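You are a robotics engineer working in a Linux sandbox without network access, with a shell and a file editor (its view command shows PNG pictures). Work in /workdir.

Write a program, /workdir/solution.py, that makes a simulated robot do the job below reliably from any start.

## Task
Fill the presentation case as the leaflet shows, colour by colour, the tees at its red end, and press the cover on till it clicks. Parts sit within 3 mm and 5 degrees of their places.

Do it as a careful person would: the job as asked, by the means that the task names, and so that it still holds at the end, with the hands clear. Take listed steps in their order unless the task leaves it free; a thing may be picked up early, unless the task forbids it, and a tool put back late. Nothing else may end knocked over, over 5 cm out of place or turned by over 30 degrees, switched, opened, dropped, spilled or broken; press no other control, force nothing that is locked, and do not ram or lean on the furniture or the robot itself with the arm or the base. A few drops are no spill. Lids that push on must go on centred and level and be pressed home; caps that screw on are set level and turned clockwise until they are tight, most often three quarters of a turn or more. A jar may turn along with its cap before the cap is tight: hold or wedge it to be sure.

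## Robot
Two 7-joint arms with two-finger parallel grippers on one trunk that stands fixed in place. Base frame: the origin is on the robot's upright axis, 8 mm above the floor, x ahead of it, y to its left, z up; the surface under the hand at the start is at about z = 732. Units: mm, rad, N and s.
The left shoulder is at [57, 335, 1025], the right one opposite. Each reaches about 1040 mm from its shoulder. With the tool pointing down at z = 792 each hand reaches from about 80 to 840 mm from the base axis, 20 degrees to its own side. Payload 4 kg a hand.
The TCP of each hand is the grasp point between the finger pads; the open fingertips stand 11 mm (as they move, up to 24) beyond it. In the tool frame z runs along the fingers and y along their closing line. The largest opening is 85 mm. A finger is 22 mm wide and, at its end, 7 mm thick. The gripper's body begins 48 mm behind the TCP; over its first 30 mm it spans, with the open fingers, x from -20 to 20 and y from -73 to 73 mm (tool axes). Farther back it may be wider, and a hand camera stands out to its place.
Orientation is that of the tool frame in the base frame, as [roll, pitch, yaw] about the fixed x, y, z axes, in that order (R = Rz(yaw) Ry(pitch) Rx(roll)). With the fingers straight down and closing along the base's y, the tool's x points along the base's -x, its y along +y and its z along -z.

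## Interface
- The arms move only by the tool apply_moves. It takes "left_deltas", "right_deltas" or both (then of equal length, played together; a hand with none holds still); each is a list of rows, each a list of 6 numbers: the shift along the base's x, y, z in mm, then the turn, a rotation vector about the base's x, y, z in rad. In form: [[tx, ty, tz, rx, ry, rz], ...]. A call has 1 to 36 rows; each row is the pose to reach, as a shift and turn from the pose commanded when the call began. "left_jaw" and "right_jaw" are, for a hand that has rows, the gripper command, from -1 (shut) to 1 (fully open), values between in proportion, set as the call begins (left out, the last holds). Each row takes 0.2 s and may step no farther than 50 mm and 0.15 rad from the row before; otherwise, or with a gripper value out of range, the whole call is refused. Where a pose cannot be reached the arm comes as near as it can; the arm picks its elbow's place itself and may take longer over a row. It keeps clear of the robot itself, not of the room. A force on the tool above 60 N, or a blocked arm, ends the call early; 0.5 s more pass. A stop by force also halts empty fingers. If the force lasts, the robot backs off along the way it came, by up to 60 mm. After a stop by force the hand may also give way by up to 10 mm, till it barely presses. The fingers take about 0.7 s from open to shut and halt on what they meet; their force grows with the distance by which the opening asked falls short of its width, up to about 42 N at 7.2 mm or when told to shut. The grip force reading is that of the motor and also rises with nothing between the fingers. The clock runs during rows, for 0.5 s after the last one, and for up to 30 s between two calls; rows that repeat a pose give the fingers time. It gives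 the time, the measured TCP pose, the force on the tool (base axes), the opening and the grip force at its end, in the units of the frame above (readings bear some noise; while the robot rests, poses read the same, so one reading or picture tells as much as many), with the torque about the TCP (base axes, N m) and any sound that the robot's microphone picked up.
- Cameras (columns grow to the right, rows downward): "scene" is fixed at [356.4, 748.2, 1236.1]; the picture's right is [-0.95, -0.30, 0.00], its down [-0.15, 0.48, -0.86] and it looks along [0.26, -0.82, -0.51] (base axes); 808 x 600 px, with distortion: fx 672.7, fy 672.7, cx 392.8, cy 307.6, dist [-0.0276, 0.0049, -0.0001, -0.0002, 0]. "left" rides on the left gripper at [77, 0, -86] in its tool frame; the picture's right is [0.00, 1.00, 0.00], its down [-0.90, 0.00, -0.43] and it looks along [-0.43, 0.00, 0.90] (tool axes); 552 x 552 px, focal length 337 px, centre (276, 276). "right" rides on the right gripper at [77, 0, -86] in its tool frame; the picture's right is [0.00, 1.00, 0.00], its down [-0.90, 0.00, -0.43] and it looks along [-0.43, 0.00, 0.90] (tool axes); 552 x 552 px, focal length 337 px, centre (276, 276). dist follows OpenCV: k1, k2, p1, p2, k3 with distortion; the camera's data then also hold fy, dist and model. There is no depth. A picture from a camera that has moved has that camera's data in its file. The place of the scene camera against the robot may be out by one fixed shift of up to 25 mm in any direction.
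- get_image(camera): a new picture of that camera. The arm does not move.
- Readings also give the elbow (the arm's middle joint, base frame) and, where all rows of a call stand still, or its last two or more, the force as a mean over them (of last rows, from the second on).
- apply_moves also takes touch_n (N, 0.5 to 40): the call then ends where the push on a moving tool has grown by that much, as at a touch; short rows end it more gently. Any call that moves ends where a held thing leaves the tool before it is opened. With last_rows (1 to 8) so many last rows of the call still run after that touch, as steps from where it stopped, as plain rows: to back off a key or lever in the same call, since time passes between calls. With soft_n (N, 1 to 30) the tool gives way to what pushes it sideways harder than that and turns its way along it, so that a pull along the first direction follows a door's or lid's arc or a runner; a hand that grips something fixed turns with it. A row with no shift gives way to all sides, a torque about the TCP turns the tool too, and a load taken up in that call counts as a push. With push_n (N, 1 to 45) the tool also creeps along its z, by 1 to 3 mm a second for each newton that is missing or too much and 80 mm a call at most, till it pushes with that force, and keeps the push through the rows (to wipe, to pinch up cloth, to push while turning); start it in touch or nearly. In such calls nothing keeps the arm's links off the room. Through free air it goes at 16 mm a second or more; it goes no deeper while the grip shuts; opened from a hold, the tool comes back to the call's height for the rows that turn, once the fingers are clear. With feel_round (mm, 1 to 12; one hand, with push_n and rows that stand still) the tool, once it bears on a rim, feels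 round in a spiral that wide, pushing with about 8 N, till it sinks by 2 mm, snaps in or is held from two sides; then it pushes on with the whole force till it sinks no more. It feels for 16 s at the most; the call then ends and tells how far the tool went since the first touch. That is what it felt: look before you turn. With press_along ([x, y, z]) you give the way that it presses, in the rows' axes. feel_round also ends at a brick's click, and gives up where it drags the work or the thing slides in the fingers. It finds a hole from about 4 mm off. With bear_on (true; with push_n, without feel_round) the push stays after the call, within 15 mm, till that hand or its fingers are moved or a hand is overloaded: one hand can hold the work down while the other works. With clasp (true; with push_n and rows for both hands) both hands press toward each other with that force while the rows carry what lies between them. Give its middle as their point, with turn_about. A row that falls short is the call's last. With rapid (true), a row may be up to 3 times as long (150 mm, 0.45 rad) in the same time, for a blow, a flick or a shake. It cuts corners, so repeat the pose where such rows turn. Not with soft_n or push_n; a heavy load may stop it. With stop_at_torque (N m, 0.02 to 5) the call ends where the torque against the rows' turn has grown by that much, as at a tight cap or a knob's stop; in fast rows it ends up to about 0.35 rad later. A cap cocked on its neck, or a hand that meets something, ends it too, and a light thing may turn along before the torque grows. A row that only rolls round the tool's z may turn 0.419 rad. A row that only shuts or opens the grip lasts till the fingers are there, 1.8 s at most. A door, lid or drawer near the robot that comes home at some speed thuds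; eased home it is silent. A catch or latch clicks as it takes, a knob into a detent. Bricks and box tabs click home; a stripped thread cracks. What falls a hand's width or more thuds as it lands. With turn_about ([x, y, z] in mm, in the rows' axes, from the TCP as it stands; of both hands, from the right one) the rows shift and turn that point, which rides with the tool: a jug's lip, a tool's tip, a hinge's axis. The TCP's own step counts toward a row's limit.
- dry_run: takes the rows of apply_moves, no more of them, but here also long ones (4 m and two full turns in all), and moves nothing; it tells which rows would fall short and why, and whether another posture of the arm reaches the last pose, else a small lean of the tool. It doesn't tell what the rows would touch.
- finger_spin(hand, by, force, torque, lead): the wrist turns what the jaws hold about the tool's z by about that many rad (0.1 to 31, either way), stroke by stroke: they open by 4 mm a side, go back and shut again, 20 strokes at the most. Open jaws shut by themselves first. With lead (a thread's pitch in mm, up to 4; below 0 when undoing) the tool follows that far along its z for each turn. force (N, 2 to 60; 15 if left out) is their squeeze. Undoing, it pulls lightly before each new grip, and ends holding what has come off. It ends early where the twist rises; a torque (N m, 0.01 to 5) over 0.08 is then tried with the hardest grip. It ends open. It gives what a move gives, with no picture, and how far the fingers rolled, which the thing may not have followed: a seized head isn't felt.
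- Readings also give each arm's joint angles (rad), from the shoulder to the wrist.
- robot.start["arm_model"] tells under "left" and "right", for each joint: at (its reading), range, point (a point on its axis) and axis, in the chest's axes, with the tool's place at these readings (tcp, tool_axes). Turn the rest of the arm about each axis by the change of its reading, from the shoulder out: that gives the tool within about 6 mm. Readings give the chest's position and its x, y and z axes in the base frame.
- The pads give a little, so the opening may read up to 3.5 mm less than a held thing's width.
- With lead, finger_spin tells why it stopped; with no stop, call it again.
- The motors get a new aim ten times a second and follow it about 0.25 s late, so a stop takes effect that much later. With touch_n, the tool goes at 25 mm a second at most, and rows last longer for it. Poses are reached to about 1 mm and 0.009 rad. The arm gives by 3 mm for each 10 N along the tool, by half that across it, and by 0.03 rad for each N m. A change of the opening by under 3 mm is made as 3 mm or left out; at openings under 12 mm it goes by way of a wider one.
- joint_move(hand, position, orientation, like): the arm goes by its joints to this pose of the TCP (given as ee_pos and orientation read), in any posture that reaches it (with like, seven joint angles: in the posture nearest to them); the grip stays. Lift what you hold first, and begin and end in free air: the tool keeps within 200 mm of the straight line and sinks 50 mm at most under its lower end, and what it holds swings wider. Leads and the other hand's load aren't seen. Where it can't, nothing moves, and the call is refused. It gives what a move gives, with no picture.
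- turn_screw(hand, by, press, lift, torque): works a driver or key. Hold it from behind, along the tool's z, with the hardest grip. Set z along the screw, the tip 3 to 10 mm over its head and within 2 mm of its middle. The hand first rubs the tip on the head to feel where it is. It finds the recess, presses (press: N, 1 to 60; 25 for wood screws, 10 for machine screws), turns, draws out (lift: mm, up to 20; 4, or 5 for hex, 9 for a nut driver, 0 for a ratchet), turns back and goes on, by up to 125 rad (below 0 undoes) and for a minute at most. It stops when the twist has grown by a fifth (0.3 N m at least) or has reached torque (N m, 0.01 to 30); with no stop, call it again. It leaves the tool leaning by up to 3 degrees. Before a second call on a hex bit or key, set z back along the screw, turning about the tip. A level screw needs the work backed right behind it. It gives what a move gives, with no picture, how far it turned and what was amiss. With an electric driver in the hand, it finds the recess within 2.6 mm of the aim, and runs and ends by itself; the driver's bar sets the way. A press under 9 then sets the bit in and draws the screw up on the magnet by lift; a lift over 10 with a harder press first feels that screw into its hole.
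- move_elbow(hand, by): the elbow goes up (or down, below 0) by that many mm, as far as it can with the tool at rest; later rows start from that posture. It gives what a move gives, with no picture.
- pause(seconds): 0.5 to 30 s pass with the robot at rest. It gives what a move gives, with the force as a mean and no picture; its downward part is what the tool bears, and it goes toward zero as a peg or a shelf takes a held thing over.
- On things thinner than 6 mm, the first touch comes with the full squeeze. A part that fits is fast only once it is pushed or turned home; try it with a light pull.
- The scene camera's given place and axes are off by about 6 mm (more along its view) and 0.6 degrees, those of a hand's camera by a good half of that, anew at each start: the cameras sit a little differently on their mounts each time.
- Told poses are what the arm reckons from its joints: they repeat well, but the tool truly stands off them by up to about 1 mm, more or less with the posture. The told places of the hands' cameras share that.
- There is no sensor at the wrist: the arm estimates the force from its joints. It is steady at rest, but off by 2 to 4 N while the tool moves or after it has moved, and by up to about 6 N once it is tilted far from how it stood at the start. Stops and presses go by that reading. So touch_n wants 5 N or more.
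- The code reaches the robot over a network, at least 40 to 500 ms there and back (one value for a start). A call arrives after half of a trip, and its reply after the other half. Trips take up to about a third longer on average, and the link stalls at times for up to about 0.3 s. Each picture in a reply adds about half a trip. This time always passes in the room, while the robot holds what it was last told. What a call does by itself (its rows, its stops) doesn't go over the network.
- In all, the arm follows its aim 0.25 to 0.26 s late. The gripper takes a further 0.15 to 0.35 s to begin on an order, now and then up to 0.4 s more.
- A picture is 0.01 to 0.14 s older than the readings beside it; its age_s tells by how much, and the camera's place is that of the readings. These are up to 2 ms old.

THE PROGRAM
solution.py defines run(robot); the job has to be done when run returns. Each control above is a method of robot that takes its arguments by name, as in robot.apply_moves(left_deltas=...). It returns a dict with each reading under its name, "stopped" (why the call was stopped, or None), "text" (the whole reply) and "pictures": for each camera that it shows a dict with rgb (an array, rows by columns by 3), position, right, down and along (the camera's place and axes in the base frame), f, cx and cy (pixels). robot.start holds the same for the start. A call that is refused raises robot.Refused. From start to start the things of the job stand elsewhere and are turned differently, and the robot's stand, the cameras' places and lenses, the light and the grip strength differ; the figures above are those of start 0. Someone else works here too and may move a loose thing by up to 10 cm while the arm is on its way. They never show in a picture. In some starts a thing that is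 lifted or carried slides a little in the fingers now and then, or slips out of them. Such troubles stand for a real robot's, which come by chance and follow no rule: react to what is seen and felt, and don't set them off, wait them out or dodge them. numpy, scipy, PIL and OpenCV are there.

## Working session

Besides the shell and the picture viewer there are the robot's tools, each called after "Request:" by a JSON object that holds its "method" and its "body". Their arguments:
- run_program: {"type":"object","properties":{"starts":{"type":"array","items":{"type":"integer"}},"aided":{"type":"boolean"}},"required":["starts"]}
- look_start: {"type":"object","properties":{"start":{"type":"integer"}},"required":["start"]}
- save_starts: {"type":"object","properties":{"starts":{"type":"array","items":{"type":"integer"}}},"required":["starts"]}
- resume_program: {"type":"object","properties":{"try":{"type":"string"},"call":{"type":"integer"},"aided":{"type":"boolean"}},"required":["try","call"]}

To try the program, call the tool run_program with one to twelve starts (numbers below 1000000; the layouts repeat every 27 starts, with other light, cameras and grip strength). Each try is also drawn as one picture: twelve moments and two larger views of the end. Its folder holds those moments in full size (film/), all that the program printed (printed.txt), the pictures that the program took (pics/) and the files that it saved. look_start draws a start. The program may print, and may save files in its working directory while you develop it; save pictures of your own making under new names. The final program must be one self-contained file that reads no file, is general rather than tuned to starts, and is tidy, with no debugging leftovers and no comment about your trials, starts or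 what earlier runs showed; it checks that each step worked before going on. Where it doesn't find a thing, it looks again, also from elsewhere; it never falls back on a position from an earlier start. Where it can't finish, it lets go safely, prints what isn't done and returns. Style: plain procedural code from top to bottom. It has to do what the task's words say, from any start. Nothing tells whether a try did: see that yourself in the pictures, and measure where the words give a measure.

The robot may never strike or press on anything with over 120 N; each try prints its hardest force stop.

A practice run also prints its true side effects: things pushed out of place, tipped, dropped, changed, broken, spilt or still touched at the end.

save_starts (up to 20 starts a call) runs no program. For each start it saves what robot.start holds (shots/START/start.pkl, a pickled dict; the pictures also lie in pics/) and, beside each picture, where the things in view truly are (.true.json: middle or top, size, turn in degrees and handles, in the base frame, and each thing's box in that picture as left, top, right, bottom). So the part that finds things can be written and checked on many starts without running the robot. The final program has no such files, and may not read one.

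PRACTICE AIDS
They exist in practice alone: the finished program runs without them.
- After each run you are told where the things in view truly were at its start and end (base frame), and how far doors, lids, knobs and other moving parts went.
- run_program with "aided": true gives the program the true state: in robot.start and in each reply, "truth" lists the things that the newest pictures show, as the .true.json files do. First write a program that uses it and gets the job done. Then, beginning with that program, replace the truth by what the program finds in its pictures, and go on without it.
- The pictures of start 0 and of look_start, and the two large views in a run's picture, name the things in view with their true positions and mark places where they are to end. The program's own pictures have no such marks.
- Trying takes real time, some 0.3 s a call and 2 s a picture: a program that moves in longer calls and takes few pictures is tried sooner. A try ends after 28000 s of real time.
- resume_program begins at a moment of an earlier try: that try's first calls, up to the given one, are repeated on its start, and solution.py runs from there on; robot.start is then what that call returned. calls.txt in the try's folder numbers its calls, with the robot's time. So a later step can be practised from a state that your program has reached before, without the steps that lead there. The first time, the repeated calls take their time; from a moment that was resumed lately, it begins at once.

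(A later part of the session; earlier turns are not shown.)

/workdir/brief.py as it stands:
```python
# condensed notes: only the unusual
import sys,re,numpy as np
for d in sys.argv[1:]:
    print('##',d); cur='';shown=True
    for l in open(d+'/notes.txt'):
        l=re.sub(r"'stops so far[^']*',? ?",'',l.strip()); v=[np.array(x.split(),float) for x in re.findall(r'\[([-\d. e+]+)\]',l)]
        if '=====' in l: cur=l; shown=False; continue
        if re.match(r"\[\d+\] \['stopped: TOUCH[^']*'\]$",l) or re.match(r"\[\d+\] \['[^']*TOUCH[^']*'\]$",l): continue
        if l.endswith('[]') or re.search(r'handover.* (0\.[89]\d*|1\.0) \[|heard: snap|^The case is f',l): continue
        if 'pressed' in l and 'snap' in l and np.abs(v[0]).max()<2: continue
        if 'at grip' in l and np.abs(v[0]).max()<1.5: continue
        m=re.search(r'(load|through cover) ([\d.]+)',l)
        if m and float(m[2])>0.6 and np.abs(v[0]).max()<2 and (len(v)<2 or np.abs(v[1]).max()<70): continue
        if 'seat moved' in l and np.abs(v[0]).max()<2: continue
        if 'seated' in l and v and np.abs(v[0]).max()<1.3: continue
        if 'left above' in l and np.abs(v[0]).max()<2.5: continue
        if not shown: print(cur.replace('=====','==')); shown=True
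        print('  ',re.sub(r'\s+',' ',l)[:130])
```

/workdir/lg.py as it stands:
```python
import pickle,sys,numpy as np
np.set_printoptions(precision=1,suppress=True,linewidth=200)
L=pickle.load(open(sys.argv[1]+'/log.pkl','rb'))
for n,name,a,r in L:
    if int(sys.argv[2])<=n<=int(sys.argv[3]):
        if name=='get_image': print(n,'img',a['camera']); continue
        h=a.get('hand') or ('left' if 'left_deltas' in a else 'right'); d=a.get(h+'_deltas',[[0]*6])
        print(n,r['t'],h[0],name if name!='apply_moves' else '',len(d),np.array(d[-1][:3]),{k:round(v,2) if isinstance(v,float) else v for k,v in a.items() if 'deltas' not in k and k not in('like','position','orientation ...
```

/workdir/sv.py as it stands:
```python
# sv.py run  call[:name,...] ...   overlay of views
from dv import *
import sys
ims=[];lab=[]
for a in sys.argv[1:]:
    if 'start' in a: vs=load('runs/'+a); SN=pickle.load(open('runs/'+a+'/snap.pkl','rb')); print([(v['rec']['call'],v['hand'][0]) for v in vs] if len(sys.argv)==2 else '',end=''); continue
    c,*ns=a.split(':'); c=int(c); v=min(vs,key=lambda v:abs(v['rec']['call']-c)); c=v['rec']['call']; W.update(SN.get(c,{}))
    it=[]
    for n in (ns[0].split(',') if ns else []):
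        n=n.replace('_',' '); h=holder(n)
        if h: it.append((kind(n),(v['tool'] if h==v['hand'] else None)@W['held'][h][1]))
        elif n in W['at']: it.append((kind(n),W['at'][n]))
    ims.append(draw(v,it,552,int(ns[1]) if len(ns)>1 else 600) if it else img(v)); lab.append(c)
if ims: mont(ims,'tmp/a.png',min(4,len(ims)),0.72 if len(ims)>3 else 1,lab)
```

View /workdir/tmp/a.png

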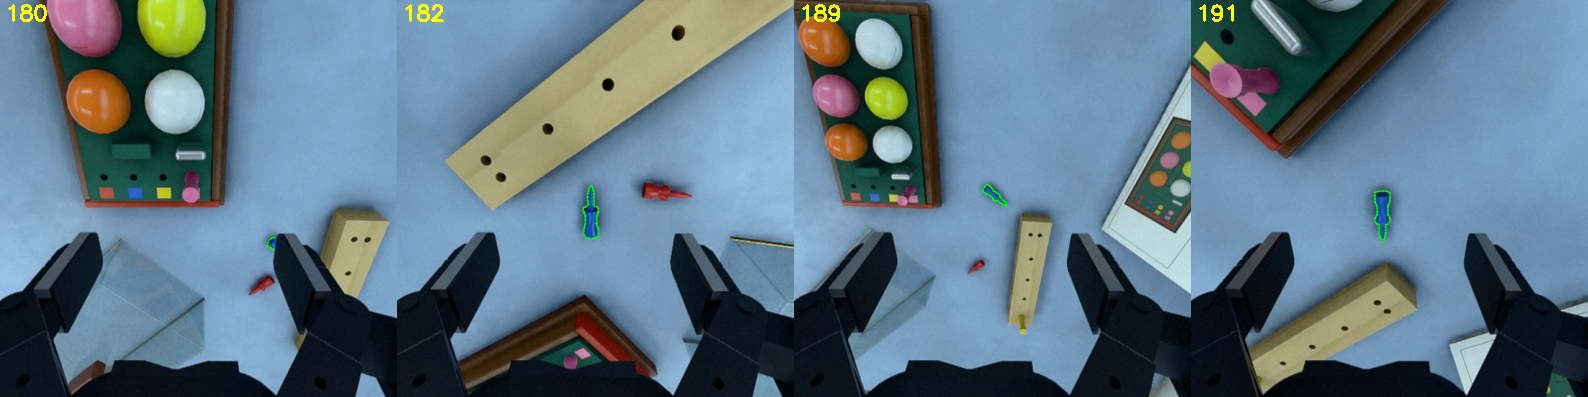

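Request:
{"method": "run_program", "body": {"starts": [112,113,114,115,116,117,118,119,120,121,122,131], "aided": true}}

```text
start 112: the program ran to its end; ended at 598 s after 280 calls; force stops 0; side effects: none; picture: runs/028_start112/film.png
truly, at the start (base frame, mm): presentation case middle [521.0, -55.0, 761.0], turned -119.0 degrees; green insert middle [475.0, 174.0, 767.0], turned -7.0 degrees; white lake ball middle [786.0, 200.0, 774.0], turned 69.0 degrees; yellow lake ball middle [722.0, 271.0, 774.0], turned 70.0 degrees; white lake ball middle [715.0, 136.0, 774.0], turned 68.0 degrees; orange lake ball middle [719.0, 203.0, 774.0], turned 69.0 degrees; pink lake ball middle [782.0, 132.0, 774.0], turned 70.0 degrees; orange lake ball middle [789.0, 267.0, 774.0], turned 68.0 degrees; pitch mark repairer middle [720.0, -216.0, 777.0], turned -95.0 degrees; red castle tee middle [751.0, -303.0, 752.0], turned 7.0 degrees; blue castle tee middle [732.0, -155.0, 752.0], turned 0.0 degrees; yellow castle tee middle [706.0, -394.0, 775.0], turned -95.0 degrees; pink castle tee middle [713.0, -306.0, 778.0], turned -95.0 degrees; clear cover middle [541.0, -362.0, 792.0], turned -67.0 degrees; tee block middle [713.0, -305.0, 758.0], turned -95.0 degrees; ball rest middle [752.0, 202.0, 751.0], turned -93.0 degrees
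truly, at the end (base frame, mm): presentation case middle [521.0, -58.0, 761.0], turned -118.0 degrees; green insert middle [523.0, -58.0, 779.0], turned -118.0 degrees; white lake ball middle [536.0, -90.0, 794.0], turned 1.0 degrees; yellow lake ball middle [559.0, -46.0, 794.0], turned 32.0 degrees; white lake ball middle [583.0, -2.0, 794.0], turned 40.0 degrees; orange lake ball middle [536.0, 24.0, 794.0], turned -60.0 degrees; pink lake ball middle [512.0, -20.0, 794.0], turned 30.0 degrees; orange lake ball middle [488.0, -64.0, 794.0], turned 0.0 degrees; pitch mark repairer middle [530.0, -125.0, 787.0], turned -118.0 degrees; red castle tee middle [448.0, -113.0, 779.0], turned 60.0 degrees; blue castle tee middle [471.0, -125.0, 782.0], turned -28.0 degrees; yellow castle tee middle [494.0, -138.0, 785.0], turned -47.0 degrees; pink castle tee middle [517.0, -149.0, 788.0], turned -47.0 degrees; clear cover middle [521.0, -58.0, 804.0], turned 62.0 degrees; tee block middle [713.0, -305.0, 758.0], turned -95.0 degrees

start 113: the program ran to its end; ended at 708 s after 296 calls; force stops 0; side effects: none; picture: runs/028_start113/film.png
truly, at the start (base frame, mm): presentation case middle [626.0, -63.0, 763.0], turned 103.0 degrees; green insert middle [424.0, 164.0, 768.0], turned 176.0 degrees; white lake ball middle [753.0, 208.0, 775.0], turned 87.0 degrees; yellow lake ball middle [672.0, 253.0, 775.0], turned 81.0 degrees; white lake ball middle [704.0, 130.0, 775.0], turned 92.0 degrees; orange lake ball middle [688.0, 192.0, 775.0], turned 87.0 degrees; pink lake ball middle [768.0, 147.0, 775.0], turned 94.0 degrees; orange lake ball middle [736.0, 270.0, 775.0], turned 79.0 degrees; pitch mark repairer middle [697.0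, -329.0, 778.0], turned -94.0 degrees; red castle tee middle [751.0, -417.0, 754.0], turned -126.0 degrees; blue castle tee middle [765.0, -298.0, 754.0], turned 37.0 degrees; yellow castle tee middle [684.0, -493.0, 776.0], turned -94.0 degrees; pink castle tee middle [691.0, -412.0, 779.0], turned -94.0 degrees; clear cover middle [500.0, -401.0, 791.0], turned -64.0 degrees; tee block middle [691.0, -411.0, 760.0], turned -94.0 degrees
truly, at the end (base frame, mm): presentation case middle [626.0, -64.0, 763.0], turned 103.0 degrees; green insert middle [627.0, -64.0, 780.0], turned 103.0 degrees; white lake ball middle [598.0, -50.0, 793.0], turned 49.0 degrees; yellow lake ball middle [608.0, -95.0, 793.0], turned 55.0 degrees; white lake ball middle [619.0, -140.0, 793.0], turned 167.0 degrees; orange lake ball middle [667.0, -129.0, 793.0], turned 110.0 degrees; pink lake ball middle [657.0, -84.0, 793.0], turned 86.0 degrees; orange lake ball middle [647.0, -39.0, 793.0], turned 111.0 degrees; pitch mark repairer middle [581.0, -22.0, 787.0], turned -77.0 degrees; red castle tee middle [645.0, 19.0, 780.0], turned 103.0 degrees; blue castle tee middle [622.0, 14.0, 782.0], turned 14.0 degrees; yellow castle tee middle [597.0, 9.0, 785.0], turned -9.0 degrees; pink castle tee middle [574.0, 4.0, 788.0], turned -85.0 degrees; clear cover middle [626.0, -64.0, 802.0], turned -77.0 degrees; tee block middle [691.0, -411.0, 760.0], turned -95.0 degrees

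start 114: the program ran to its end; ended at 709 s after 301 calls; force stops 0; side effects: none; picture: runs/028_start114/film.png
truly, at the start (base frame, mm): presentation case middle [562.0, 41.0, 764.0], turned -168.0 degrees; green insert middle [479.0, 379.0, 770.0], turned 66.0 degrees; white lake ball middle [728.0, 291.0, 776.0], turned 86.0 degrees; yellow lake ball middle [652.0, 337.0, 776.0], turned 84.0 degrees; white lake ball middle [683.0, 214.0, 776.0], turned 88.0 degrees; orange lake ball middle [667.0, 275.0, 776.0], turned 86.0 degrees; pink lake ball middle [744.0, 229.0, 776.0], turned 84.0 degrees; orange lake ball middle [713.0, 352.0, 776.0], turned 89.0 degrees; pitch mark repairer middle [724.0, -141.0, 779.0], turned -87.0 degrees; red castle tee middle [775.0, -269.0, 754.0], turned 179.0 degrees; blue castle tee middle [767.0, -194.0, 754.0], turned 174.0 degrees; yellow castle tee middle [733.0, -317.0, 778.0], turned -87.0 degrees; pink castle tee middle [729.0, -230.0, 780.0], turned -87.0 degrees; clear cover middle [585.0, -285.0, 794.0], turned -66.0 degrees; ball rest middle [698.0, 283.0, 754.0], turned -76.0 degrees
truly, at the end (base frame, mm): presentation case middle [564.0, 42.0, 764.0], turned -168.0 degrees; green insert middle [564.0, 42.0, 781.0], turned -168.0 degrees; white lake ball middle [548.0, 12.0, 796.0], turned 108.0 degrees; yellow lake ball middle [596.0, 21.0, 796.0], turned 36.0 degrees; white lake ball middle [645.0, 31.0, 796.0], turned 99.0 degrees; orange lake ball middle [634.0, 84.0, 796.0], turned 167.0 degrees; pink lake ball middle [586.0, 74.0, 796.0], turned 34.0 degrees; orange lake ball middle [537.0, 64.0, 796.0], turned -89.0 degrees; pitch mark repairer middle [517.0,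 -5.0, 789.0], turned 12.0 degrees; red castle tee middle [475.0, 63.0, 781.0], turned -169.0 degrees; blue castle tee middle [479.0, 39.0, 784.0], turned 102.0 degrees; yellow castle tee middle [486.0, 13.0, 787.0], turned -129.0 degrees; pink castle tee middle [490.0, -12.0, 790.0], turned -38.0 degrees; clear cover middle [564.0, 42.0, 806.0], turned 11.0 degrees

start 115: the program ran to its end; ended at 775 s after 336 calls; force stops 2, the hardest at 94 N; side effects: none; picture: runs/028_start115/film.png
truly, at the start (base frame, mm): presentation case middle [526.0, -9.0, 748.0], turned 158.0 degrees; green insert middle [438.0, 289.0, 754.0], turned 153.0 degrees; white lake ball middle [755.0, 314.0, 761.0], turned 83.0 degrees; yellow lake ball middle [677.0, 364.0, 761.0], turned 78.0 degrees; white lake ball middle [700.0, 239.0, 761.0], turned 88.0 degrees; orange lake ball middle [689.0, 302.0, 761.0], turned 83.0 degrees; pink lake ball middle [767.0, 252.0, 761.0], turned 83.0 degrees; orange lake ball middle [743.0, 377.0, 761.0], turned 83.0 degrees; pitch mark repairer middle [727.0, -174.0, 764.0], turned -77.0 degrees; red castle tee middle [792.0, -320.0, 739.0], turned 14.0 degrees; blue castle tee middle [876.0, -217.0, 739.0], turned 167.0 degrees; yellow castle tee middle [766.0, -345.0, 762.0], turned -77.0 degrees; pink castle tee middle [747.0, -261.0, 765.0], turned -77.0 degrees; clear cover middle [563.0, -292.0, 779.0], turned 55.0 degrees; tee block middle [747.0, -260.0, 746.0], turned -77.0 degrees
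truly, at the end (base frame, mm): presentation case middle [525.0, -10.0, 748.0], turned 159.0 degrees; green insert middle [526.0, -10.0, 766.0], turned 158.0 degrees; white lake ball middle [496.0, -27.0, 781.0], turned 12.0 degrees; yellow lake ball middle [542.0, -45.0, 781.0], turned 37.0 degrees; white lake ball middle [588.0, -63.0, 781.0], turned 46.0 degrees; orange lake ball middle [607.0, -13.0, 781.0], turned 42.0 degrees; pink lake ball middle [561.0, 5.0, 781.0], turned 69.0 degrees; orange lake ball middle [516.0, 23.0, 781.0], turned 41.0 degrees; pitch mark repairer middle [461.0, -24.0, 774.0], turned -21.0 degrees; red castle tee middle [463.0, 57.0, 766.0], turned 159.0 degrees; blue castle tee middle [454.0, 32.0, 769.0], turned 33.0 degrees; yellow castle tee middle [444.0, 9.0, 772.0], turned 98.0 degrees; pink castle tee middle [435.0, -16.0, 775.0], turned -21.0 degrees; clear cover middle [525.0, -10.0, 791.0], turned -21.0 degrees

start 116: the program ran to its end; ended at 673 s after 283 calls; force stops 0; side effects: none; picture: runs/028_start116/film.png
truly, at the start (base frame, mm): presentation case middle [514.0, 0.0, 764.0], turned 167.0 degrees; green insert middle [490.0, 305.0, 770.0], turned -156.0 degrees; white lake ball middle [764.0, 211.0, 776.0], turned 66.0 degrees; yellow lake ball middle [707.0, 281.0, 776.0], turned 60.0 degrees; white lake ball middle [693.0, 154.0, 776.0], turned 71.0 degrees; orange lake ball middle [701.0, 218.0, 776.0], turned 66.0 degrees; pink lake ball middle [758.0, 147.0, 776.0], turned 61.0 degrees; orange lake ball middle [772.0, 274.0, 776.0], turned 71.0 degrees; pitch mark repairer middle [695.0, -97.0, 780.0], turned -87.0 degrees; red castle tee middle [642.0, -337.0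, 755.0], turned 140.0 degrees; blue castle tee middle [601.0, -189.0, 755.0], turned -173.0 degrees; yellow castle tee middle [705.0, -275.0, 778.0], turned -87.0 degrees; pink castle tee middle [700.0, -187.0, 781.0], turned -87.0 degrees; clear cover middle [459.0, -281.0, 794.0], turned -116.0 degrees; tee block middle [700.0, -186.0, 761.0], turned -87.0 degrees; ball rest middle [733.0, 214.0, 753.0], turned -96.0 degrees
truly, at the end (base frame, mm): presentation case middle [517.0, 0.0, 764.0], turned 168.0 degrees; green insert middle [518.0, -1.0, 782.0], turned 168.0 degrees; white lake ball middle [491.0, -22.0, 796.0], turned 14.0 degrees; yellow lake ball middle [539.0, -33.0, 796.0], turned 18.0 degrees; white lake ball middle [588.0, -43.0, 796.0], turned 49.0 degrees; orange lake ball middle [600.0, 10.0, 796.0], turned 35.0 degrees; pink lake ball middle [551.0, 20.0, 796.0], turned 79.0 degrees; orange lake ball middle [502.0, 30.0, 796.0], turned 40.0 degrees; pitch mark repairer middle [455.0, -26.0, 790.0], turned -12.0 degrees; red castle tee middle [444.0, 55.0, 782.0], turned 7.0 degrees; blue castle tee middle [438.0, 30.0, 785.0], turned 78.0 degrees; yellow castle tee middle [432.0, 4.0, 788.0], turned 59.0 degrees; pink castle tee middle [427.0, -21.0, 791.0], turned -43.0 degrees; clear cover middle [517.0, 0.0, 806.0], turned -12.0 degrees

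start 117: the program ran to its end; ended at 565 s after 242 calls; force stops 0; side effects: none; picture: runs/028_start117/film.png
truly, at the start (base frame, mm): presentation case middle [617.0, 39.0, 755.0], turned 171.0 degrees; green insert middle [460.0, 305.0, 760.0], turned -6.0 degrees; white lake ball middle [780.0, 305.0, 766.0], turned 62.0 degrees; yellow lake ball middle [729.0, 381.0, 766.0], turned 62.0 degrees; white lake ball middle [705.0, 253.0, 766.0], turned 61.0 degrees; orange lake ball middle [717.0, 317.0, 766.0], turned 62.0 degrees; pink lake ball middle [768.0, 241.0, 766.0], turned 63.0 degrees; orange lake ball middle [792.0, 369.0, 766.0], turned 60.0 degrees; pitch mark repairer middle [766.0, -100.0, 769.0], turned -110.0 degrees; red castle tee middle [723.0, -216.0, 762.0], turned -110.0 degrees; blue castle tee middle [751.0, -140.0, 765.0], turned -110.0 degrees; yellow castle tee middle [709.0, -255.0, 768.0], turned -110.0 degrees; pink castle tee middle [737.0, -178.0, 770.0], turned -110.0 degrees; clear cover middle [561.0, -233.0, 783.0], turned -86.0 degrees; ball rest middle [749.0, 311.0, 745.0], turned -100.0 degrees
truly, at the end (base frame, mm): presentation case middle [620.0, 38.0, 755.0], turned 170.0 degrees; green insert middle [620.0, 37.0, 771.0], turned 170.0 degrees; white lake ball middle [596.0, 16.0, 785.0], turned 32.0 degrees; yellow lake ball middle [642.0, 8.0, 785.0], turned 33.0 degrees; white lake ball middle [688.0, 1.0, 785.0], turned 52.0 degrees; orange lake ball middle [696.0, 50.0, 785.0], turned -148.0 degrees; pink lake ball middle [650.0, 58.0, 785.0], turned 64.0 degrees; orange lake ball middle [604.0, 66.0, 785.0], turned -119.0 degrees; pitch mark repairer middle [564.0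, 12.0, 779.0], turned -9.0 degrees; clear cover middle [620.0, 38.0, 794.0], turned -10.0 degrees

start 118: the program ran to its end; ended at 611 s after 272 calls; force stops 0; side effects: none; picture: runs/028_start118/film.png
truly, at the start (base frame, mm): presentation case middle [651.0, 60.0, 745.0], turned 96.0 degrees; green insert middle [395.0, 303.0, 751.0], turned 141.0 degrees; white lake ball middle [763.0, 319.0, 758.0], turned 82.0 degrees; yellow lake ball middle [690.0, 373.0, 758.0], turned 85.0 degrees; white lake ball middle [713.0, 244.0, 758.0], turned 78.0 degrees; orange lake ball middle [701.0, 308.0, 758.0], turned 82.0 degrees; pink lake ball middle [775.0, 255.0, 758.0], turned 83.0 degrees; orange lake ball middle [752.0, 384.0, 758.0], turned 81.0 degrees; pitch mark repairer middle [737.0, -121.0, 760.0], turned -88.0 degrees; red castle tee middle [793.0, -191.0, 736.0], turned -15.0 degrees; blue castle tee middle [774.0, -57.0, 736.0], turned -121.0 degrees; yellow castle tee middle [743.0, -294.0, 758.0], turned -88.0 degrees; pink castle tee middle [740.0, -208.0, 761.0], turned -88.0 degrees; clear cover middle [447.0, -182.0, 774.0], turned -72.0 degrees; tee block middle [740.0, -208.0, 742.0], turned -88.0 degrees
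truly, at the end (base frame, mm): presentation case middle [652.0, 59.0, 745.0], turned 96.0 degrees; green insert middle [652.0, 58.0, 762.0], turned 96.0 degrees; white lake ball middle [624.0, 77.0, 776.0], turned 47.0 degrees; yellow lake ball middle [628.0, 29.0, 776.0], turned 50.0 degrees; white lake ball middle [633.0, -19.0, 776.0], turned 93.0 degrees; orange lake ball middle [685.0, -14.0, 776.0], turned 168.0 degrees; pink lake ball middle [680.0, 34.0, 776.0], turned 49.0 degrees; orange lake ball middle [676.0, 82.0, 776.0], turned -42.0 degrees; pitch mark repairer middle [610.0, 109.0, 770.0], turned -84.0 degrees; red castle tee middle [681.0, 144.0, 762.0], turned 95.0 degrees; yellow castle tee middle [632.0, 138.0, 768.0], turned -23.0 degrees; pink castle tee middle [607.0, 135.0, 771.0], turned -45.0 degrees; clear cover middle [652.0, 59.0, 786.0], turned -84.0 degrees

start 119: the program ran to its end; ended at 614 s after 267 calls; force stops 0; side effects: none; picture: runs/028_start119/film.png
truly, at the start (base frame, mm): presentation case middle [549.0, 48.0, 762.0], turned 112.0 degrees; green insert middle [578.0, 342.0, 768.0], turned -100.0 degrees; white lake ball middle [775.0, 343.0, 774.0], turned 73.0 degrees; yellow lake ball middle [706.0, 405.0, 774.0], turned 69.0 degrees; white lake ball middle [708.0, 279.0, 774.0], turned 77.0 degrees; orange lake ball middle [708.0, 342.0, 774.0], turned 73.0 degrees; pink lake ball middle [775.0, 280.0, 774.0], turned 81.0 degrees; orange lake ball middle [773.0, 406.0, 774.0], turned 64.0 degrees; pitch mark repairer middle [819.0, -5.0, 777.0], turned -101.0 degrees; red castle tee middle [647.0, -276.0, 754.0], turned 176.0 degrees; blue castle tee middle [701.0, -58.0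, 754.0], turned 5.0 degrees; yellow castle tee middle [789.0, -168.0, 775.0], turned -101.0 degrees; pink castle tee middle [804.0, -87.0, 778.0], turned -101.0 degrees; clear cover middle [523.0, -229.0, 791.0], turned 79.0 degrees; ball rest middle [741.0, 343.0, 753.0], turned -89.0 degrees
truly, at the end (base frame, mm): presentation case middle [548.0, 49.0, 762.0], turned 111.0 degrees; green insert middle [549.0, 49.0, 779.0], turned 111.0 degrees; white lake ball middle [518.0, 59.0, 793.0], turned 23.0 degrees; yellow lake ball middle [535.0, 16.0, 793.0], turned 20.0 degrees; white lake ball middle [551.0, -28.0, 793.0], turned 38.0 degrees; orange lake ball middle [565.0, 77.0, 793.0], turned 44.0 degrees; pink lake ball middle [582.0, 33.0, 793.0], turned 3.0 degrees; orange lake ball middle [598.0, -10.0, 793.0], turned 25.0 degrees; pitch mark repairer middle [497.0, 85.0, 787.0], turned -69.0 degrees; red castle tee middle [556.0, 135.0, 779.0], turned 109.0 degrees; blue castle tee middle [533.0, 126.0, 782.0], turned 21.0 degrees; yellow castle tee middle [510.0, 117.0, 785.0], turned -30.0 degrees; pink castle tee middle [487.0, 109.0, 788.0], turned -149.0 degrees; clear cover middle [548.0, 49.0, 802.0], turned 111.0 degrees

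start 120: the program ran to its end; ended at 691 s after 276 calls; force stops 0; side effects: none; picture: runs/028_start120/film.png
truly, at the start (base frame, mm): presentation case middle [533.0, 5.0, 762.0], turned 15.0 degrees; green insert middle [487.0, 230.0, 767.0], turned -143.0 degrees; white lake ball middle [735.0, 301.0, 774.0], turned 74.0 degrees; yellow lake ball middle [669.0, 362.0, 774.0], turned 68.0 degrees; white lake ball middle [673.0, 235.0, 774.0], turned 81.0 degrees; orange lake ball middle [670.0, 298.0, 774.0], turned 74.0 degrees; pink lake ball middle [737.0, 237.0, 774.0], turned 65.0 degrees; orange lake ball middle [733.0, 364.0, 774.0], turned 80.0 degrees; pitch mark repairer middle [705.0, -124.0, 777.0], turned -90.0 degrees; red castle tee middle [742.0, -150.0, 753.0], turned -179.0 degrees; blue castle tee middle [753.0, -4.0, 753.0], turned -111.0 degrees; yellow castle tee middle [704.0, -298.0, 775.0], turned -90.0 degrees; pink castle tee middle [704.0, -212.0, 778.0], turned -90.0 degrees; clear cover middle [455.0, -210.0, 791.0], turned 167.0 degrees; ball rest middle [703.0, 299.0, 752.0], turned -88.0 degrees; tee block middle [704.0, -211.0, 759.0], turned -90.0 degrees
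truly, at the end (base frame, mm): presentation case middle [533.0, 4.0, 762.0], turned 15.0 degrees; green insert middle [533.0, 4.0, 779.0], turned 15.0 degrees; white lake ball middle [547.0, 35.0, 793.0], turned 31.0 degrees; yellow lake ball middle [500.0, 23.0, 793.0], turned 3.0 degrees; white lake ball middle [452.0, 10.0, 793.0], turned 36.0 degrees; orange lake ball middle [466.0, -41.0, 793.0], turned 29.0 degrees; pink lake ball middle [513.0, -28.0, 793.0], turned 101.0 degrees; orange lake ball middle [560.0, -16.0, 793.0], turned 34.0 degrees; pitch mark repairer middle [576.0, 53.0, 787.0], turned 15.0 degrees; red castle tee middle [622.0, -12.0, 779.0], turned 35.0 degrees; blue castle tee middle [615.0, 13.0, 782.0], turned 105.0 degrees; yellow castle tee middle [608.0, 37.0, 785.0], turned -86.0 degrees; pink castle tee middle [603.0, 61.0, 788.0], turned -45.0 degrees; clear cover middle [533.0, 4.0, 803.0], turned -165.0 degrees; ball rest middle [702.0, 299.0, 752.0], turned -88.0 degrees

start 121: the program ran to its end; ended at 602 s after 268 calls; force stops 0; side effects: none; picture: runs/028_start121/film.png
truly, at the start (base frame, mm): presentation case middle [525.0, -66.0, 752.0], turned -75.0 degrees; green insert middle [710.0, 6.0, 758.0], turned -91.0 degrees; white lake ball middle [697.0, 250.0, 765.0], turned 41.0 degrees; yellow lake ball middle [674.0, 339.0, 765.0], turned 37.0 degrees; white lake ball middle [608.0, 229.0, 765.0], turned 45.0 degrees; orange lake ball middle [640.0, 284.0, 765.0], turned 41.0 degrees; pink lake ball middle [663.0, 195.0, 765.0], turned 41.0 degrees; orange lake ball middle [730.0, 304.0, 765.0], turned 41.0 degrees; pitch mark repairer middle [753.0, -243.0, 768.0], turned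 -92.0 degrees; red castle tee middle [708.0, -230.0, 743.0], turned 168.0 degrees; blue castle tee middle [814.0, -127.0, 743.0], turned 142.0 degrees; yellow castle tee middle [748.0, -415.0, 766.0], turned -92.0 degrees; pink castle tee middle [751.0, -330.0, 769.0], turned -92.0 degrees; clear cover middle [542.0, -319.0, 782.0], turned 163.0 degrees; ball rest middle [669.0, 267.0, 743.0], turned -121.0 degrees
truly, at the end (base frame, mm): presentation case middle [526.0, -66.0, 752.0], turned -75.0 degrees; green insert middle [527.0, -65.0, 770.0], turned -75.0 degrees; white lake ball middle [557.0, -79.0, 784.0], turned 16.0 degrees; yellow lake ball middle [545.0, -32.0, 784.0], turned 2.0 degrees; white lake ball middle [532.0, 14.0, 784.0], turned 30.0 degrees; orange lake ball middle [482.0, 1.0, 784.0], turned 5.0 degrees; pink lake ball middle [494.0, -46.0, 784.0], turned -15.0 degrees; orange lake ball middle [507.0, -93.0, 784.0], turned 64.0 degrees; pitch mark repairer middle [576.0, -108.0, 777.0], turned -75.0 degrees; red castle tee middle [512.0, -154.0, 770.0], turned 105.0 degrees; blue castle tee middle [535.0, -147.0, 772.0], turned 13.0 degrees; yellow castle tee middle [559.0, -140.0, 775.0], turned -6.0 degrees; pink castle tee middle [584.0, -134.0, 778.0], turned -38.0 degrees; clear cover middle [526.0, -66.0, 793.0], turned -75.0 degrees; ball rest middle [669.0, 267.0, 743.0], turned -121.0 degrees

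start 122: the program ran to its end; ended at 679 s after 288 calls; force stops 0; side effects: none; picture: runs/028_start122/film.png
truly, at the start (base frame, mm): presentation case middle [591.0, -21.0, 745.0], turned 2.0 degrees; green insert middle [531.0, 280.0, 750.0], turned -95.0 degrees; white lake ball middle [730.0, 178.0, 757.0], turned 77.0 degrees; yellow lake ball middle [656.0, 237.0, 757.0], turned 74.0 degrees; white lake ball middle [668.0, 107.0, 757.0], turned 82.0 degrees; orange lake ball middle [663.0, 172.0, 757.0], turned 77.0 degrees; pink lake ball middle [735.0, 113.0, 757.0], turned 77.0 degrees; orange lake ball middle [723.0, 243.0, 757.0], turned 77.0 degrees; pitch mark repairer middle [677.0, -256.0, 760.0], turned -85.0 degrees; red castle tee middle [758.0, -248.0, 736.0], turned 0.0 degrees; blue castle tee middle [704.0, -227.0, 736.0], turned 55.0 degrees; yellow castle tee middle [691.0, -429.0, 758.0], turned -85.0 degrees; pink castle tee middle [684.0, -343.0, 761.0], turned -85.0 degrees; clear cover middle [513.0, -316.0, 774.0], turned 94.0 degrees; tee block middle [684.0, -343.0, 742.0], turned -85.0 degrees; ball rest middle [696.0, 175.0, 735.0], turned -85.0 degrees
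truly, at the end (base frame, mm): presentation case middle [592.0, -19.0, 745.0], turned 2.0 degrees; green insert middle [592.0, -19.0, 762.0], turned 2.0 degrees; white lake ball middle [612.0, 8.0, 776.0], turned 40.0 degrees; yellow lake ball middle [563.0, 6.0, 776.0], turned 27.0 degrees; white lake ball middle [515.0, 4.0, 776.0], turned 94.0 degrees; orange lake ball middle [517.0, -48.0, 776.0], turned 68.0 degrees; pink lake ball middle [566.0, -46.0, 776.0], turned 69.0 degrees; orange lake ball middle [614.0, -44.0, 776.0], turned -111.0 degrees; pitch mark repairer middle [644.0, 21.0, 770.0], turned 2.0 degrees; red castle tee middle [676.0, -54.0, 762.0], turned -175.0 degrees; blue castle tee middle [675.0, -28.0, 765.0], turned 91.0 degrees; yellow castle tee middle [674.0, -2.0, 768.0], turned -8.0 degrees; pink castle tee middle [672.0, 23.0, 771.0], turned -39.0 degrees; clear cover middle [592.0, -19.0, 786.0], turned -178.0 degrees; tee block middle [684.0, -343.0, 742.0], turned -85.0 degrees

start 131: the program ran to its end; ended at 611 s after 265 calls; force stops 0; side effects: none; picture: runs/028_start131/film.png
truly, at the start (base frame, mm): presentation case middle [668.0, -46.0, 764.0], turned 21.0 degrees; green insert middle [475.0, 161.0, 770.0], turned -179.0 degrees; white lake ball middle [799.0, 226.0, 777.0], turned 78.0 degrees; yellow lake ball middle [729.0, 283.0, 777.0], turned 79.0 degrees; white lake ball middle [743.0, 155.0, 777.0], turned 78.0 degrees; orange lake ball middle [736.0, 219.0, 777.0], turned 79.0 degrees; pink lake ball middle [806.0, 161.0, 777.0], turned 77.0 degrees; orange lake ball middle [792.0, 290.0, 777.0], turned 80.0 degrees; pitch mark repairer middle [767.0, -217.0, 780.0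], turned -88.0 degrees; red castle tee middle [773.0, -346.0, 772.0], turned -88.0 degrees; blue castle tee middle [763.0, -162.0, 755.0], turned 6.0 degrees; yellow castle tee middle [774.0, -389.0, 778.0], turned -88.0 degrees; pink castle tee middle [771.0, -304.0, 781.0], turned -88.0 degrees; clear cover middle [563.0, -308.0, 794.0], turned 161.0 degrees; tee block middle [771.0, -303.0, 761.0], turned -88.0 degrees
truly, at the end (base frame, mm): presentation case middle [668.0, -45.0, 764.0], turned 21.0 degrees; green insert middle [669.0, -45.0, 782.0], turned 21.0 degrees; white lake ball middle [679.0, -12.0, 796.0], turned 110.0 degrees; yellow lake ball middle [634.0, -30.0, 796.0], turned 40.0 degrees; white lake ball middle [589.0, -47.0, 796.0], turned 38.0 degrees; orange lake ball middle [608.0, -96.0, 796.0], turned 159.0 degrees; pink lake ball middle [653.0, -79.0, 796.0], turned 49.0 degrees; orange lake ball middle [698.0, -61.0, 796.0], turned -39.0 degrees; pitch mark repairer middle [706.0, 9.0, 789.0], turned -159.0 degrees; red castle tee middle [759.0, -51.0, 782.0], turned -60.0 degrees; blue castle tee middle [750.0, -27.0, 785.0], turned 75.0 degrees; yellow castle tee middle [740.0, -3.0, 787.0], turned -79.0 degrees; pink castle tee middle [731.0, 20.0, 790.0], turned -119.0 degrees; clear cover middle [668.0, -45.0, 806.0], turned 21.0 degrees
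```

```bash
cd /workdir && ./py brief.py runs/028_*; grep -c "The case is filled" runs/028_*/notes.txt; ./py fin2.py runs/028_* 2>&1 | tail -30
```

```text
## runs/028_start112
30 == insert 58.7
   48 seated insert [-1.39 0.36 0.05]
77 == yellow ball 2 145.5
   86 load 0.95 [-1.63 -0.45 -2.08] [0. 0. 0.]
134 == orange ball 4 257.8
   142 load 0.99 [-2.08 0.1 1.43] [0. 0. 0.]
261 == cover 552.0
   280 END 597.6
## runs/028_start113
32 == insert 76.0
   Trying again: the insert is not where it was
228 == red tee 533.2
   Trying again: the fingers missed the red tee
276 == cover 652.6
   293 pressed [ 1.53 1.29 -4.3 ] {'snap'}
   296 END 707.6
## runs/028_start114
108 == white ball 3 227.2
   116 load 0.95 [ 0.1 -0.56 -4.4 ] [0. 0. 0.]
150 == orange ball 6 311.0
   159 load 0.97 [-1.34 0.68 2.03] [0. 0. 0.]
180 == blue tee 378.6
   202 handover [ 365. -110. 823.77] 0.71 [ 1.12 -0.07 2.11] [ 0. 0.03 -0. ]
   [211] ['left hand out of reach, approached as far as the arm can: row 3 (row 3: joint 6, 7 at its end (1 is at the shoulder); shor
   218 left above [-0.02 0.34 2.94] [-0.2 2. 2.9]
281 == cover 657.2
   289 load 0.93 [0.95 0.44 3.2 ] [-2.4 5.14 -4.97]
   295 left above [1.13 0.39 2.56] [-0.9 1.2 -1.8]
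   301 END 708.9
## runs/028_start115
108 == white ball 3 217.3
   116 load 0.99 [-1.68 0.36 -5.4 ] [0. 0. 0.]
179 == blue tee 364.8
   [187] ['stopped in row 1 (right hand): the force on the tool passed its limit at 94 N (the readings are from after the stop)']
   [197] ['stopped in row 5 (left hand): the held thing left the tool']
   198 at grip left [ 0.73 -17.06 -68.75] lean 0.0
   Trying again: the fingers missed the blue tee
   [205] ['stopped in row 5 (right hand): the force on the tool passed its limit at 60 N (the readings are from after the stop)']
   206 at grip right [ 6.07 11.48 -50.11] lean 0.0
   Trying again: the fingers missed the blue tee
318 == cover 733.2
   326 load 0.97 [ 2.17 -0.15 -0.58] [-0.1 0.56 -1.22]
   336 END 774.9
## runs/028_start116
177 == blue tee 388.7
   Trying again: no room for the fingers at the blue tee
   219 seated blue tee [ 1.37 0.09 -0. ]
263 == cover 617.6
   280 pressed [ 4.29 0.44 -3.61] {'snap'}
   283 END 672.4
## runs/028_start117
150 == orange ball 6 340.8
   159 load 0.99 [-2.09 0.03 1.78] [0. 0. 0.]
224 == cover 518.2
   238 left above [0.79 0.32 2.57] [ 1.9 -1.2 0.5]
   242 END 565.0
## runs/028_start118
32 == insert 70.7
   Trying again: the insert is not where it was
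170 == pink tee 363.9
   179 load 0.55 [ 0.76 -0.24 0. ] [1.29 5.74 0.05]
185 == blue tee 401.0
   207 left above [0.09 0.54 4.77] [-0.5 0.8 2.3]
226 == red tee 501.4
   237 handover [470. 60. 804.05] 0.79 [ 1.16 -0.93 0.99] [ 0. -0. 0.]
254 == cover 567.1
   272 END 611.2
## runs/028_start119
220 == red tee 497.5
   224 at grip right [-0.06 -1.53 0.4 ] lean 0.08
248 == cover 565.3
   263 left above [0.03 0.95 3.11] [ 2.5 0.9 -2.6]
   267 END 614.0
## runs/028_start120
30 == insert 69.9
   54 load 0.95 [0.08 0.2 2.71] [ -2.2 -25.18 4.66]
107 == white ball 3 251.9
   115 load 0.97 [-0.48 -0.24 -2.38] [0. 0. 0.]
178 == blue tee 423.5
   182 at grip right [ 0.58 -0.41 1.65] lean 0.3
219 == red tee 533.8
   223 at grip right [0.47 0.15 1.56] lean 0.0
   233 at grip right [-0.35 -0.69 1.7 ] lean 0.0
257 == cover 638.4
   266 load 0.85 [-0.1 -0.23 2.99] [2.67 2.61 1.08]
   276 END 691.1
## runs/028_start121
177 == blue tee 373.2
   189 handover [395. 135. 812.94] 0.7 [ 1.52 -0.19 -0.1 ] [ 0.01 -0.05 -0. ]
249 == cover 553.0
   268 END 601.9
## runs/028_start122
163 == pink tee 353.4
   172 load 0.35 [-0.15 -1.1 0.66] [ -1.75 -46.41 -0.16]
178 == blue tee 390.2
   Trying again: the blue tee was not seen under the hand
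   Trying again: the blue tee was not seen under the hand
269 == cover 631.4
   284 left above [0.72 0.31 2.56] [ 1.3 0. -0.8]
   288 END 679.2
## runs/028_start131
32 == insert 77.6
   41 load 0.84 [ 0.55 -0.05 2.2 ] [ -4.35 -53.03 8.69]
137 == orange ball 4 300.1
   145 load 0.99 [ 0.7 -0.19 -5.02] [0. 0. 0.]
207 == yellow tee 469.5
   216 load 0.89 [ 2.51 1.58 -0.41] [ -0.83 -54.32 -0. ]
238 == cover 541.5
   [244] ['stopped in row 7 (right hand): the held thing left the tool']
   Trying again: the cover has left the fingers
   254 load 0.87 [-0.06 0.53 5.61] [-9.37 6.28 3.45]
   265 END 611.2
runs/028_start112/notes.txt:1
runs/028_start113/notes.txt:1
runs/028_start114/notes.txt:1
runs/028_start115/notes.txt:1
runs/028_start116/notes.txt:1
runs/028_start117/notes.txt:1
runs/028_start118/notes.txt:1
runs/028_start119/notes.txt:1
runs/028_start120/notes.txt:1
runs/028_start121/notes.txt:1
runs/028_start122/notes.txt:1
runs/028_start131/notes.txt:1
028_start112 mean [-1.02  1.01] dyaw 0.0 tilts [0, 0, 0, 0, 0, 0] [-1.39  0.36  0.05]
028_start113 mean [-0.46 -0.83] dyaw 0.0 tilts [0, 0, 0, 0, 0, 0] [-0.86 -1.24 -0.05]
028_start114 mean [ 0.07 -0.43] dyaw 0.0 tilts [0, 0, 0, 0, 0, 0] [-0.43  0.59  0.18]
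028_start115 mean [-0.85 -0.67] dyaw -1.0 tilts [0, 0, 0, 0, 0, 0] [-0.82  0.01 -0.06]
028_start116 mean [-0.77  0.38] dyaw 0.0 tilts [0, 0, 0, 0, 0, 0] [-0.78  0.48 -0.06]
028_start117 mean [-0.52  0.53] dyaw 0.0 tilts [0, 0, 0, 0, 0, 0] [-0.69  0.16  0.14]
028_start118 mean [-0.58  0.04] dyaw 0.0 tilts [0, 0, 0, 0, 0, 0] [-0.89  0.88 -0.36]
028_start119 mean [-0.58 -0.94] dyaw 0.0 tilts [0, 0, 0, 0, 0, 0] [-0.79 -0.57 -0.13]
028_start120 mean [-0.17 -0.05] dyaw 0.0 tilts [0, 0, 0, 0, 0, 0] [-0.06 -0.92 -1.22]
028_start121 mean [-0.52  0.71] dyaw 0.0 tilts [0, 0, 0, 0, 0, 0] [-1.2   0.3   0.27]
028_start122 mean [-0.08  0.36] dyaw 0.0 tilts [0, 0, 0, 0, 0, 0] [-0.69 -0.69 -0.2 ]
028_start131 mean [1.03 0.14] dyaw 0.0 tilts [0, 0, 0, 0, 0, 0] [-0.64 -0.02  0.22]
[[-0.38 -0.3  -0.25 -0.39 -0.41 -0.46 -0.46 -0.49 -0.37 -0.33 -0.42 -0.21]
 [ 0.19  0.21  0.28  0.03  0.27  0.14  0.01 -0.14 -0.16  0.   -0.33 -0.24]]
[[0.58 0.54 0.57 0.5  0.66 0.6  0.65 0.58 0.75 0.64 0.93 0.83]
 [0.81 0.71 0.67 0.65 0.58 0.57 0.64 0.9  0.78 0.88 0.96 1.01]]
```

```bash
cd /workdir && ./py lg.py runs/028_start115 178 232; ./py sv.py 028_start115 181:blue_tee 189:blue_tee 195:blue_tee 201:blue_tee 203:blue_tee 209:blue_tee 211:blue_tee 220:blue_tee
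```

```text
178 364.8 r  4 [0. 0. 0.] {'right_jaw': 1.0} [435.9, -14.3, 874.8] F [-0.4, -2.0, -0.6] w 85.1 0.1 
179 img right
180 370.3 r  14 [ 434.5 -201.3  -57.8] {'right_jaw': 1.0} [870.0, -215.6, 817.8] F [-0.3, -1.1, -0.9] w 85.1 0.0 
181 img right
182 372.3 r  5 [  2.1  -1.1 -34.8] {'right_jaw': 0.28} [871.4, -216.4, 782.5] F [0.0, -0.2, -0.4] w 54.4 0.0 
183 376.3 r  17 [  0.7  -0.3 -30.5] {'touch_n': 6.0} [872.4, -217.0, 756.3] F [-2.2, -1.1, 3.5] w 54.4 1.2 
184 378.6 r  4 [0. 0. 0.] {'right_jaw': -1.0} [874.5, -217.1, 758.5] F [-3.5, -1.6, 3.9] w 43.2 37.2 
185 380.6 r  7 [ 0.  0. 26.] {} [872.9, -216.4, 777.9] F [0.4, -0.5, -1.5] w 43.2 36.8 
186 385.8 r  22 [-398.8   65.    19. ] {} [473.9, -150.3, 818.7] F [-8.3, -2.6, 47.2] w 43.2 37.5 
187 386.7 r  1 [  0.2  -1.1 -30.1] {} [476.0, -147.7, 822.6] F [-1.5, 1.6, 7.5] w 43.2 37.2 stopped in row 1 (right hand): the force on the tool passed its limit at 94 N (the readings are from after the stop); the commanded pose is now the measured one
188 388.6 r  6 [  0.    0.  171.2] {} [474.9, -150.2, 989.2] F [-0.1, -0.9, -1.2] w 43.2 37.1 
189 391.7 r joint_move 1 [0 0 0] {'hand': 'right'} [473.7, -151.2, 993.7] F [-0.3, -0.6, -0.8] w 43.2 37.0 
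190 394.8 r  10 [   0.4   -0.2 -205.1] {} [473.8, -151.8, 788.2] F [0.1, -0.7, -0.8] w 43.2 36.7 
191 398.4 r  17 [  0.3   0.4 -39.6] {'touch_n': 6.0} [474.3, -150.7, 758.4] F [-1.5, -2.2, -0.3] w 43.2 36.4 stopped in row 15 (right hand): the force on the tool changed by as much as was asked; the commanded pose now lies on the row's line, as far along as the tool got
192 400.3 r  4 [0. 0. 0.] {'right_jaw': 0.28} [474.5, -151.9, 758.6] F [-0.8, -1.9, -1.0] w 54.1 0.0 
193 402.5 r  8 [ 0.  0. 60.] {} [475.0, -151.5, 818.1] F [0.7, -0.7, -2.8] w 54.1 0.1 
194 406.1 r  14 [ -75.  -348.5  185.7] {} [399.5, -500.6, 1004.0] F [0.5, 0.3, -1.0] w 54.1 0.1 
195 411.0 l  21 [  71.6 -666.2 -185.3] {'left_jaw': 1.0} [471.6, -166.8, 817.5] F [0.6, 0.9, 2.1] w 84.8 0.0 
196 img left
197 414.8 l  5 [  1.2  -1.6 -33.2] {'left_jaw': -0.63} [488.6, -172.6, 827.0] F [0.5, 0.1, 5.0] w 15.7 0.1 stopped in row 5 (left hand): the held thing left the tool; the commanded pose is now the measured one
198 416.4 l  22 [ -9.1   2.4 -42.6] {'touch_n': 6.0} [489.3, -172.9, 827.1] F [0.2, -0.1, 2.5] w 15.7 0.1 stopped in row 4 (left hand): the force on the tool changed by as much as was asked; the commanded pose now lies on the row's line, as far along as the tool got
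199 418.0 l  5 [ 0.  0. 40.] {} [489.5, -172.9, 867.0] F [0.3, 0.0, 0.0] w 15.7 0.1 
200 422.8 l  20 [-89.5 672.9 136.8] {} [400.3, 500.5, 1003.6] F [0.2, -1.5, 1.2] w 15.7 0.0 
201 426.2 r  14 [ 35.3 492.7 -34.4] {'right_jaw': 1.0} [434.7, -7.1, 968.8] F [-0.1, -0.7, -0.7] w 85.1 0.0 
202 img right
203 431.0 r  9 [  43.8 -136.5 -150.7] {'right_jaw': 1.0} [478.4, -143.5, 818.6] F [0.8, -0.7, -0.7] w 85.1 0.1 
204 img right
205 433.1 r  5 [  0.4   0.4 -34.5] {'right_jaw': -0.46} [492.5, -140.8, 805.4] F [0.4, -0.5, -2.5] w 30.1 12.3 stopped in row 5 (right hand): the force on the tool passed its limit at 60 N (the readings are from after the stop); the commanded pose is now the measured one
206 434.4 r  22 [-10.7  -1.8 -41.1] {'touch_n': 6.0} [491.4, -139.8, 808.2] F [-2.5, -0.4, 2.1] w 32.3 0.0 stopped in row 3 (right hand): the force on the tool changed by as much as was asked; the commanded pose now lies on the row's line, as far along as the tool got
207 436.0 r  5 [ 0.  0. 40.] {} [492.4, -140.8, 846.5] F [-0.5, -0.8, -2.4] w 30.1 0.1 
208 441.1 r  22 [  11.  -129.    63.1] {'right_jaw': 1.0} [504.1, -269.8, 909.7] F [0.0, 0.1, -1.7] w 85.1 0.0 
209 442.0 r  1 [-0.5 -2.2 -0.1] {'right_jaw': 1.0} [503.4, -271.9, 909.2] F [0.5, -0.2, -1.5] w 85.1 0.1 
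210 img right
211 448.6 r  22 [-95.6  53.3  30.4] {'right_jaw': 1.0} [407.5, -218.5, 939.8] F [1.2, -1.0, -1.1] w 85.1 0.1 
212 452.3 r  15 [-65.6  36.6  -0.2] {'right_jaw': 1.0} [341.5, -182.4, 939.8] F [0.8, -1.1, -2.0] w 85.1 0.1 
213 img right
214 469.9 r  22 [  25.1 -136.5   64. ] {} [367.1, -318.8, 1003.6] F [-0.4, -0.6, -0.6] w 85.1 0.0 
215 474.9 r  22 [  27.8 -153.3    0.2] {} [394.9, -471.9, 1003.9] F [0.0, 0.2, -1.2] w 85.1 0.1 
216 476.6 r  5 [  5.1 -28.1  -0.1] {} [400.6, -499.6, 1003.9] F [0.5, 0.0, -0.8] w 85.1 0.0 
217 481.5 l  21 [  75.9 -652.9 -187.6] {'left_jaw': 1.0} [475.3, -152.8, 815.1] F [-0.1, 0.3, 1.1] w 85.1 0.1 
218 img left
219 483.4 l  5 [  0.3   0.5 -33.2] {'left_jaw': 0.28} [476.2, -152.0, 782.2] F [0.3, 0.2, 0.4] w 54.1 0.0 
220 487.5 l  17 [ -0.6  -0.3 -31.3] {'touch_n': 6.0} [475.4, -152.4, 755.5] F [0.4, 1.8, 1.6] w 54.1 0.0 stopped in row 17 (left hand): the force on the tool changed by as much as was asked; the commanded pose now lies on the row's line, as far along as the tool got
221 489.6 l  4 [0. 0. 0.] {'left_jaw': -1.0} [475.5, -153.2, 757.5] F [0.1, 1.7, 3.9] w 42.4 38.2 
222 491.6 l  7 [ 0.  0. 26.] {} [475.9, -152.1, 781.5] F [-0.6, 0.7, 0.6] w 42.4 36.9 
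223 496.1 l  19 [ 44.5 304.7   6.2] {} [519.9, 152.2, 787.4] F [0.4, 1.0, 0.1] w 42.4 37.4 
224 499.8 l  17 [  0.5   0.4 -39.7] {'touch_n': 6.0} [520.4, 152.0, 757.7] F [0.3, -0.6, 0.1] w 42.4 37.5 stopped in row 15 (left hand): the force on the tool changed by as much as was asked; the commanded pose now lies on the row's line, as far along as the tool got
225 501.7 l  4 [0. 0. 0.] {'left_jaw': 0.26} [520.5, 152.0, 757.7] F [0.4, -0.6, -0.1] w 53.6 0.1 
226 503.9 l  8 [ 0.  0. 60.] {} [520.3, 152.3, 817.7] F [0.3, 0.3, -0.5] w 53.6 0.0 
227 509.0 l  22 [-45.4 131.1 186.1] {} [475.4, 283.7, 1003.4] F [0.2, 0.6, 0.0] w 53.6 0.0 
228 514.1 l  22 [-59.3 169.9   0.4] {} [415.9, 452.9, 1003.9] F [0.5, -0.5, 1.7] w 53.6 0.1 
229 516.1 l  7 [-15.9  47.1  -0.1] {} [399.5, 500.8, 1003.9] F [0.1, 0.2, -0.2] w 53.6 0.1 
230 521.2 r  21 [ 125.1  637.4 -185.6] {'right_jaw': 1.0} [525.5, 137.6, 818.0] F [1.1, -0.2, -0.2] w 85.1 0.2 
231 img right
232 523.2 r  5 [  0.2  -1.9 -33.4] {'right_jaw': -0.63} [525.2, 135.7, 785.0] F [0.5, -0.9, -1.3] w 16.0 0.1 
```

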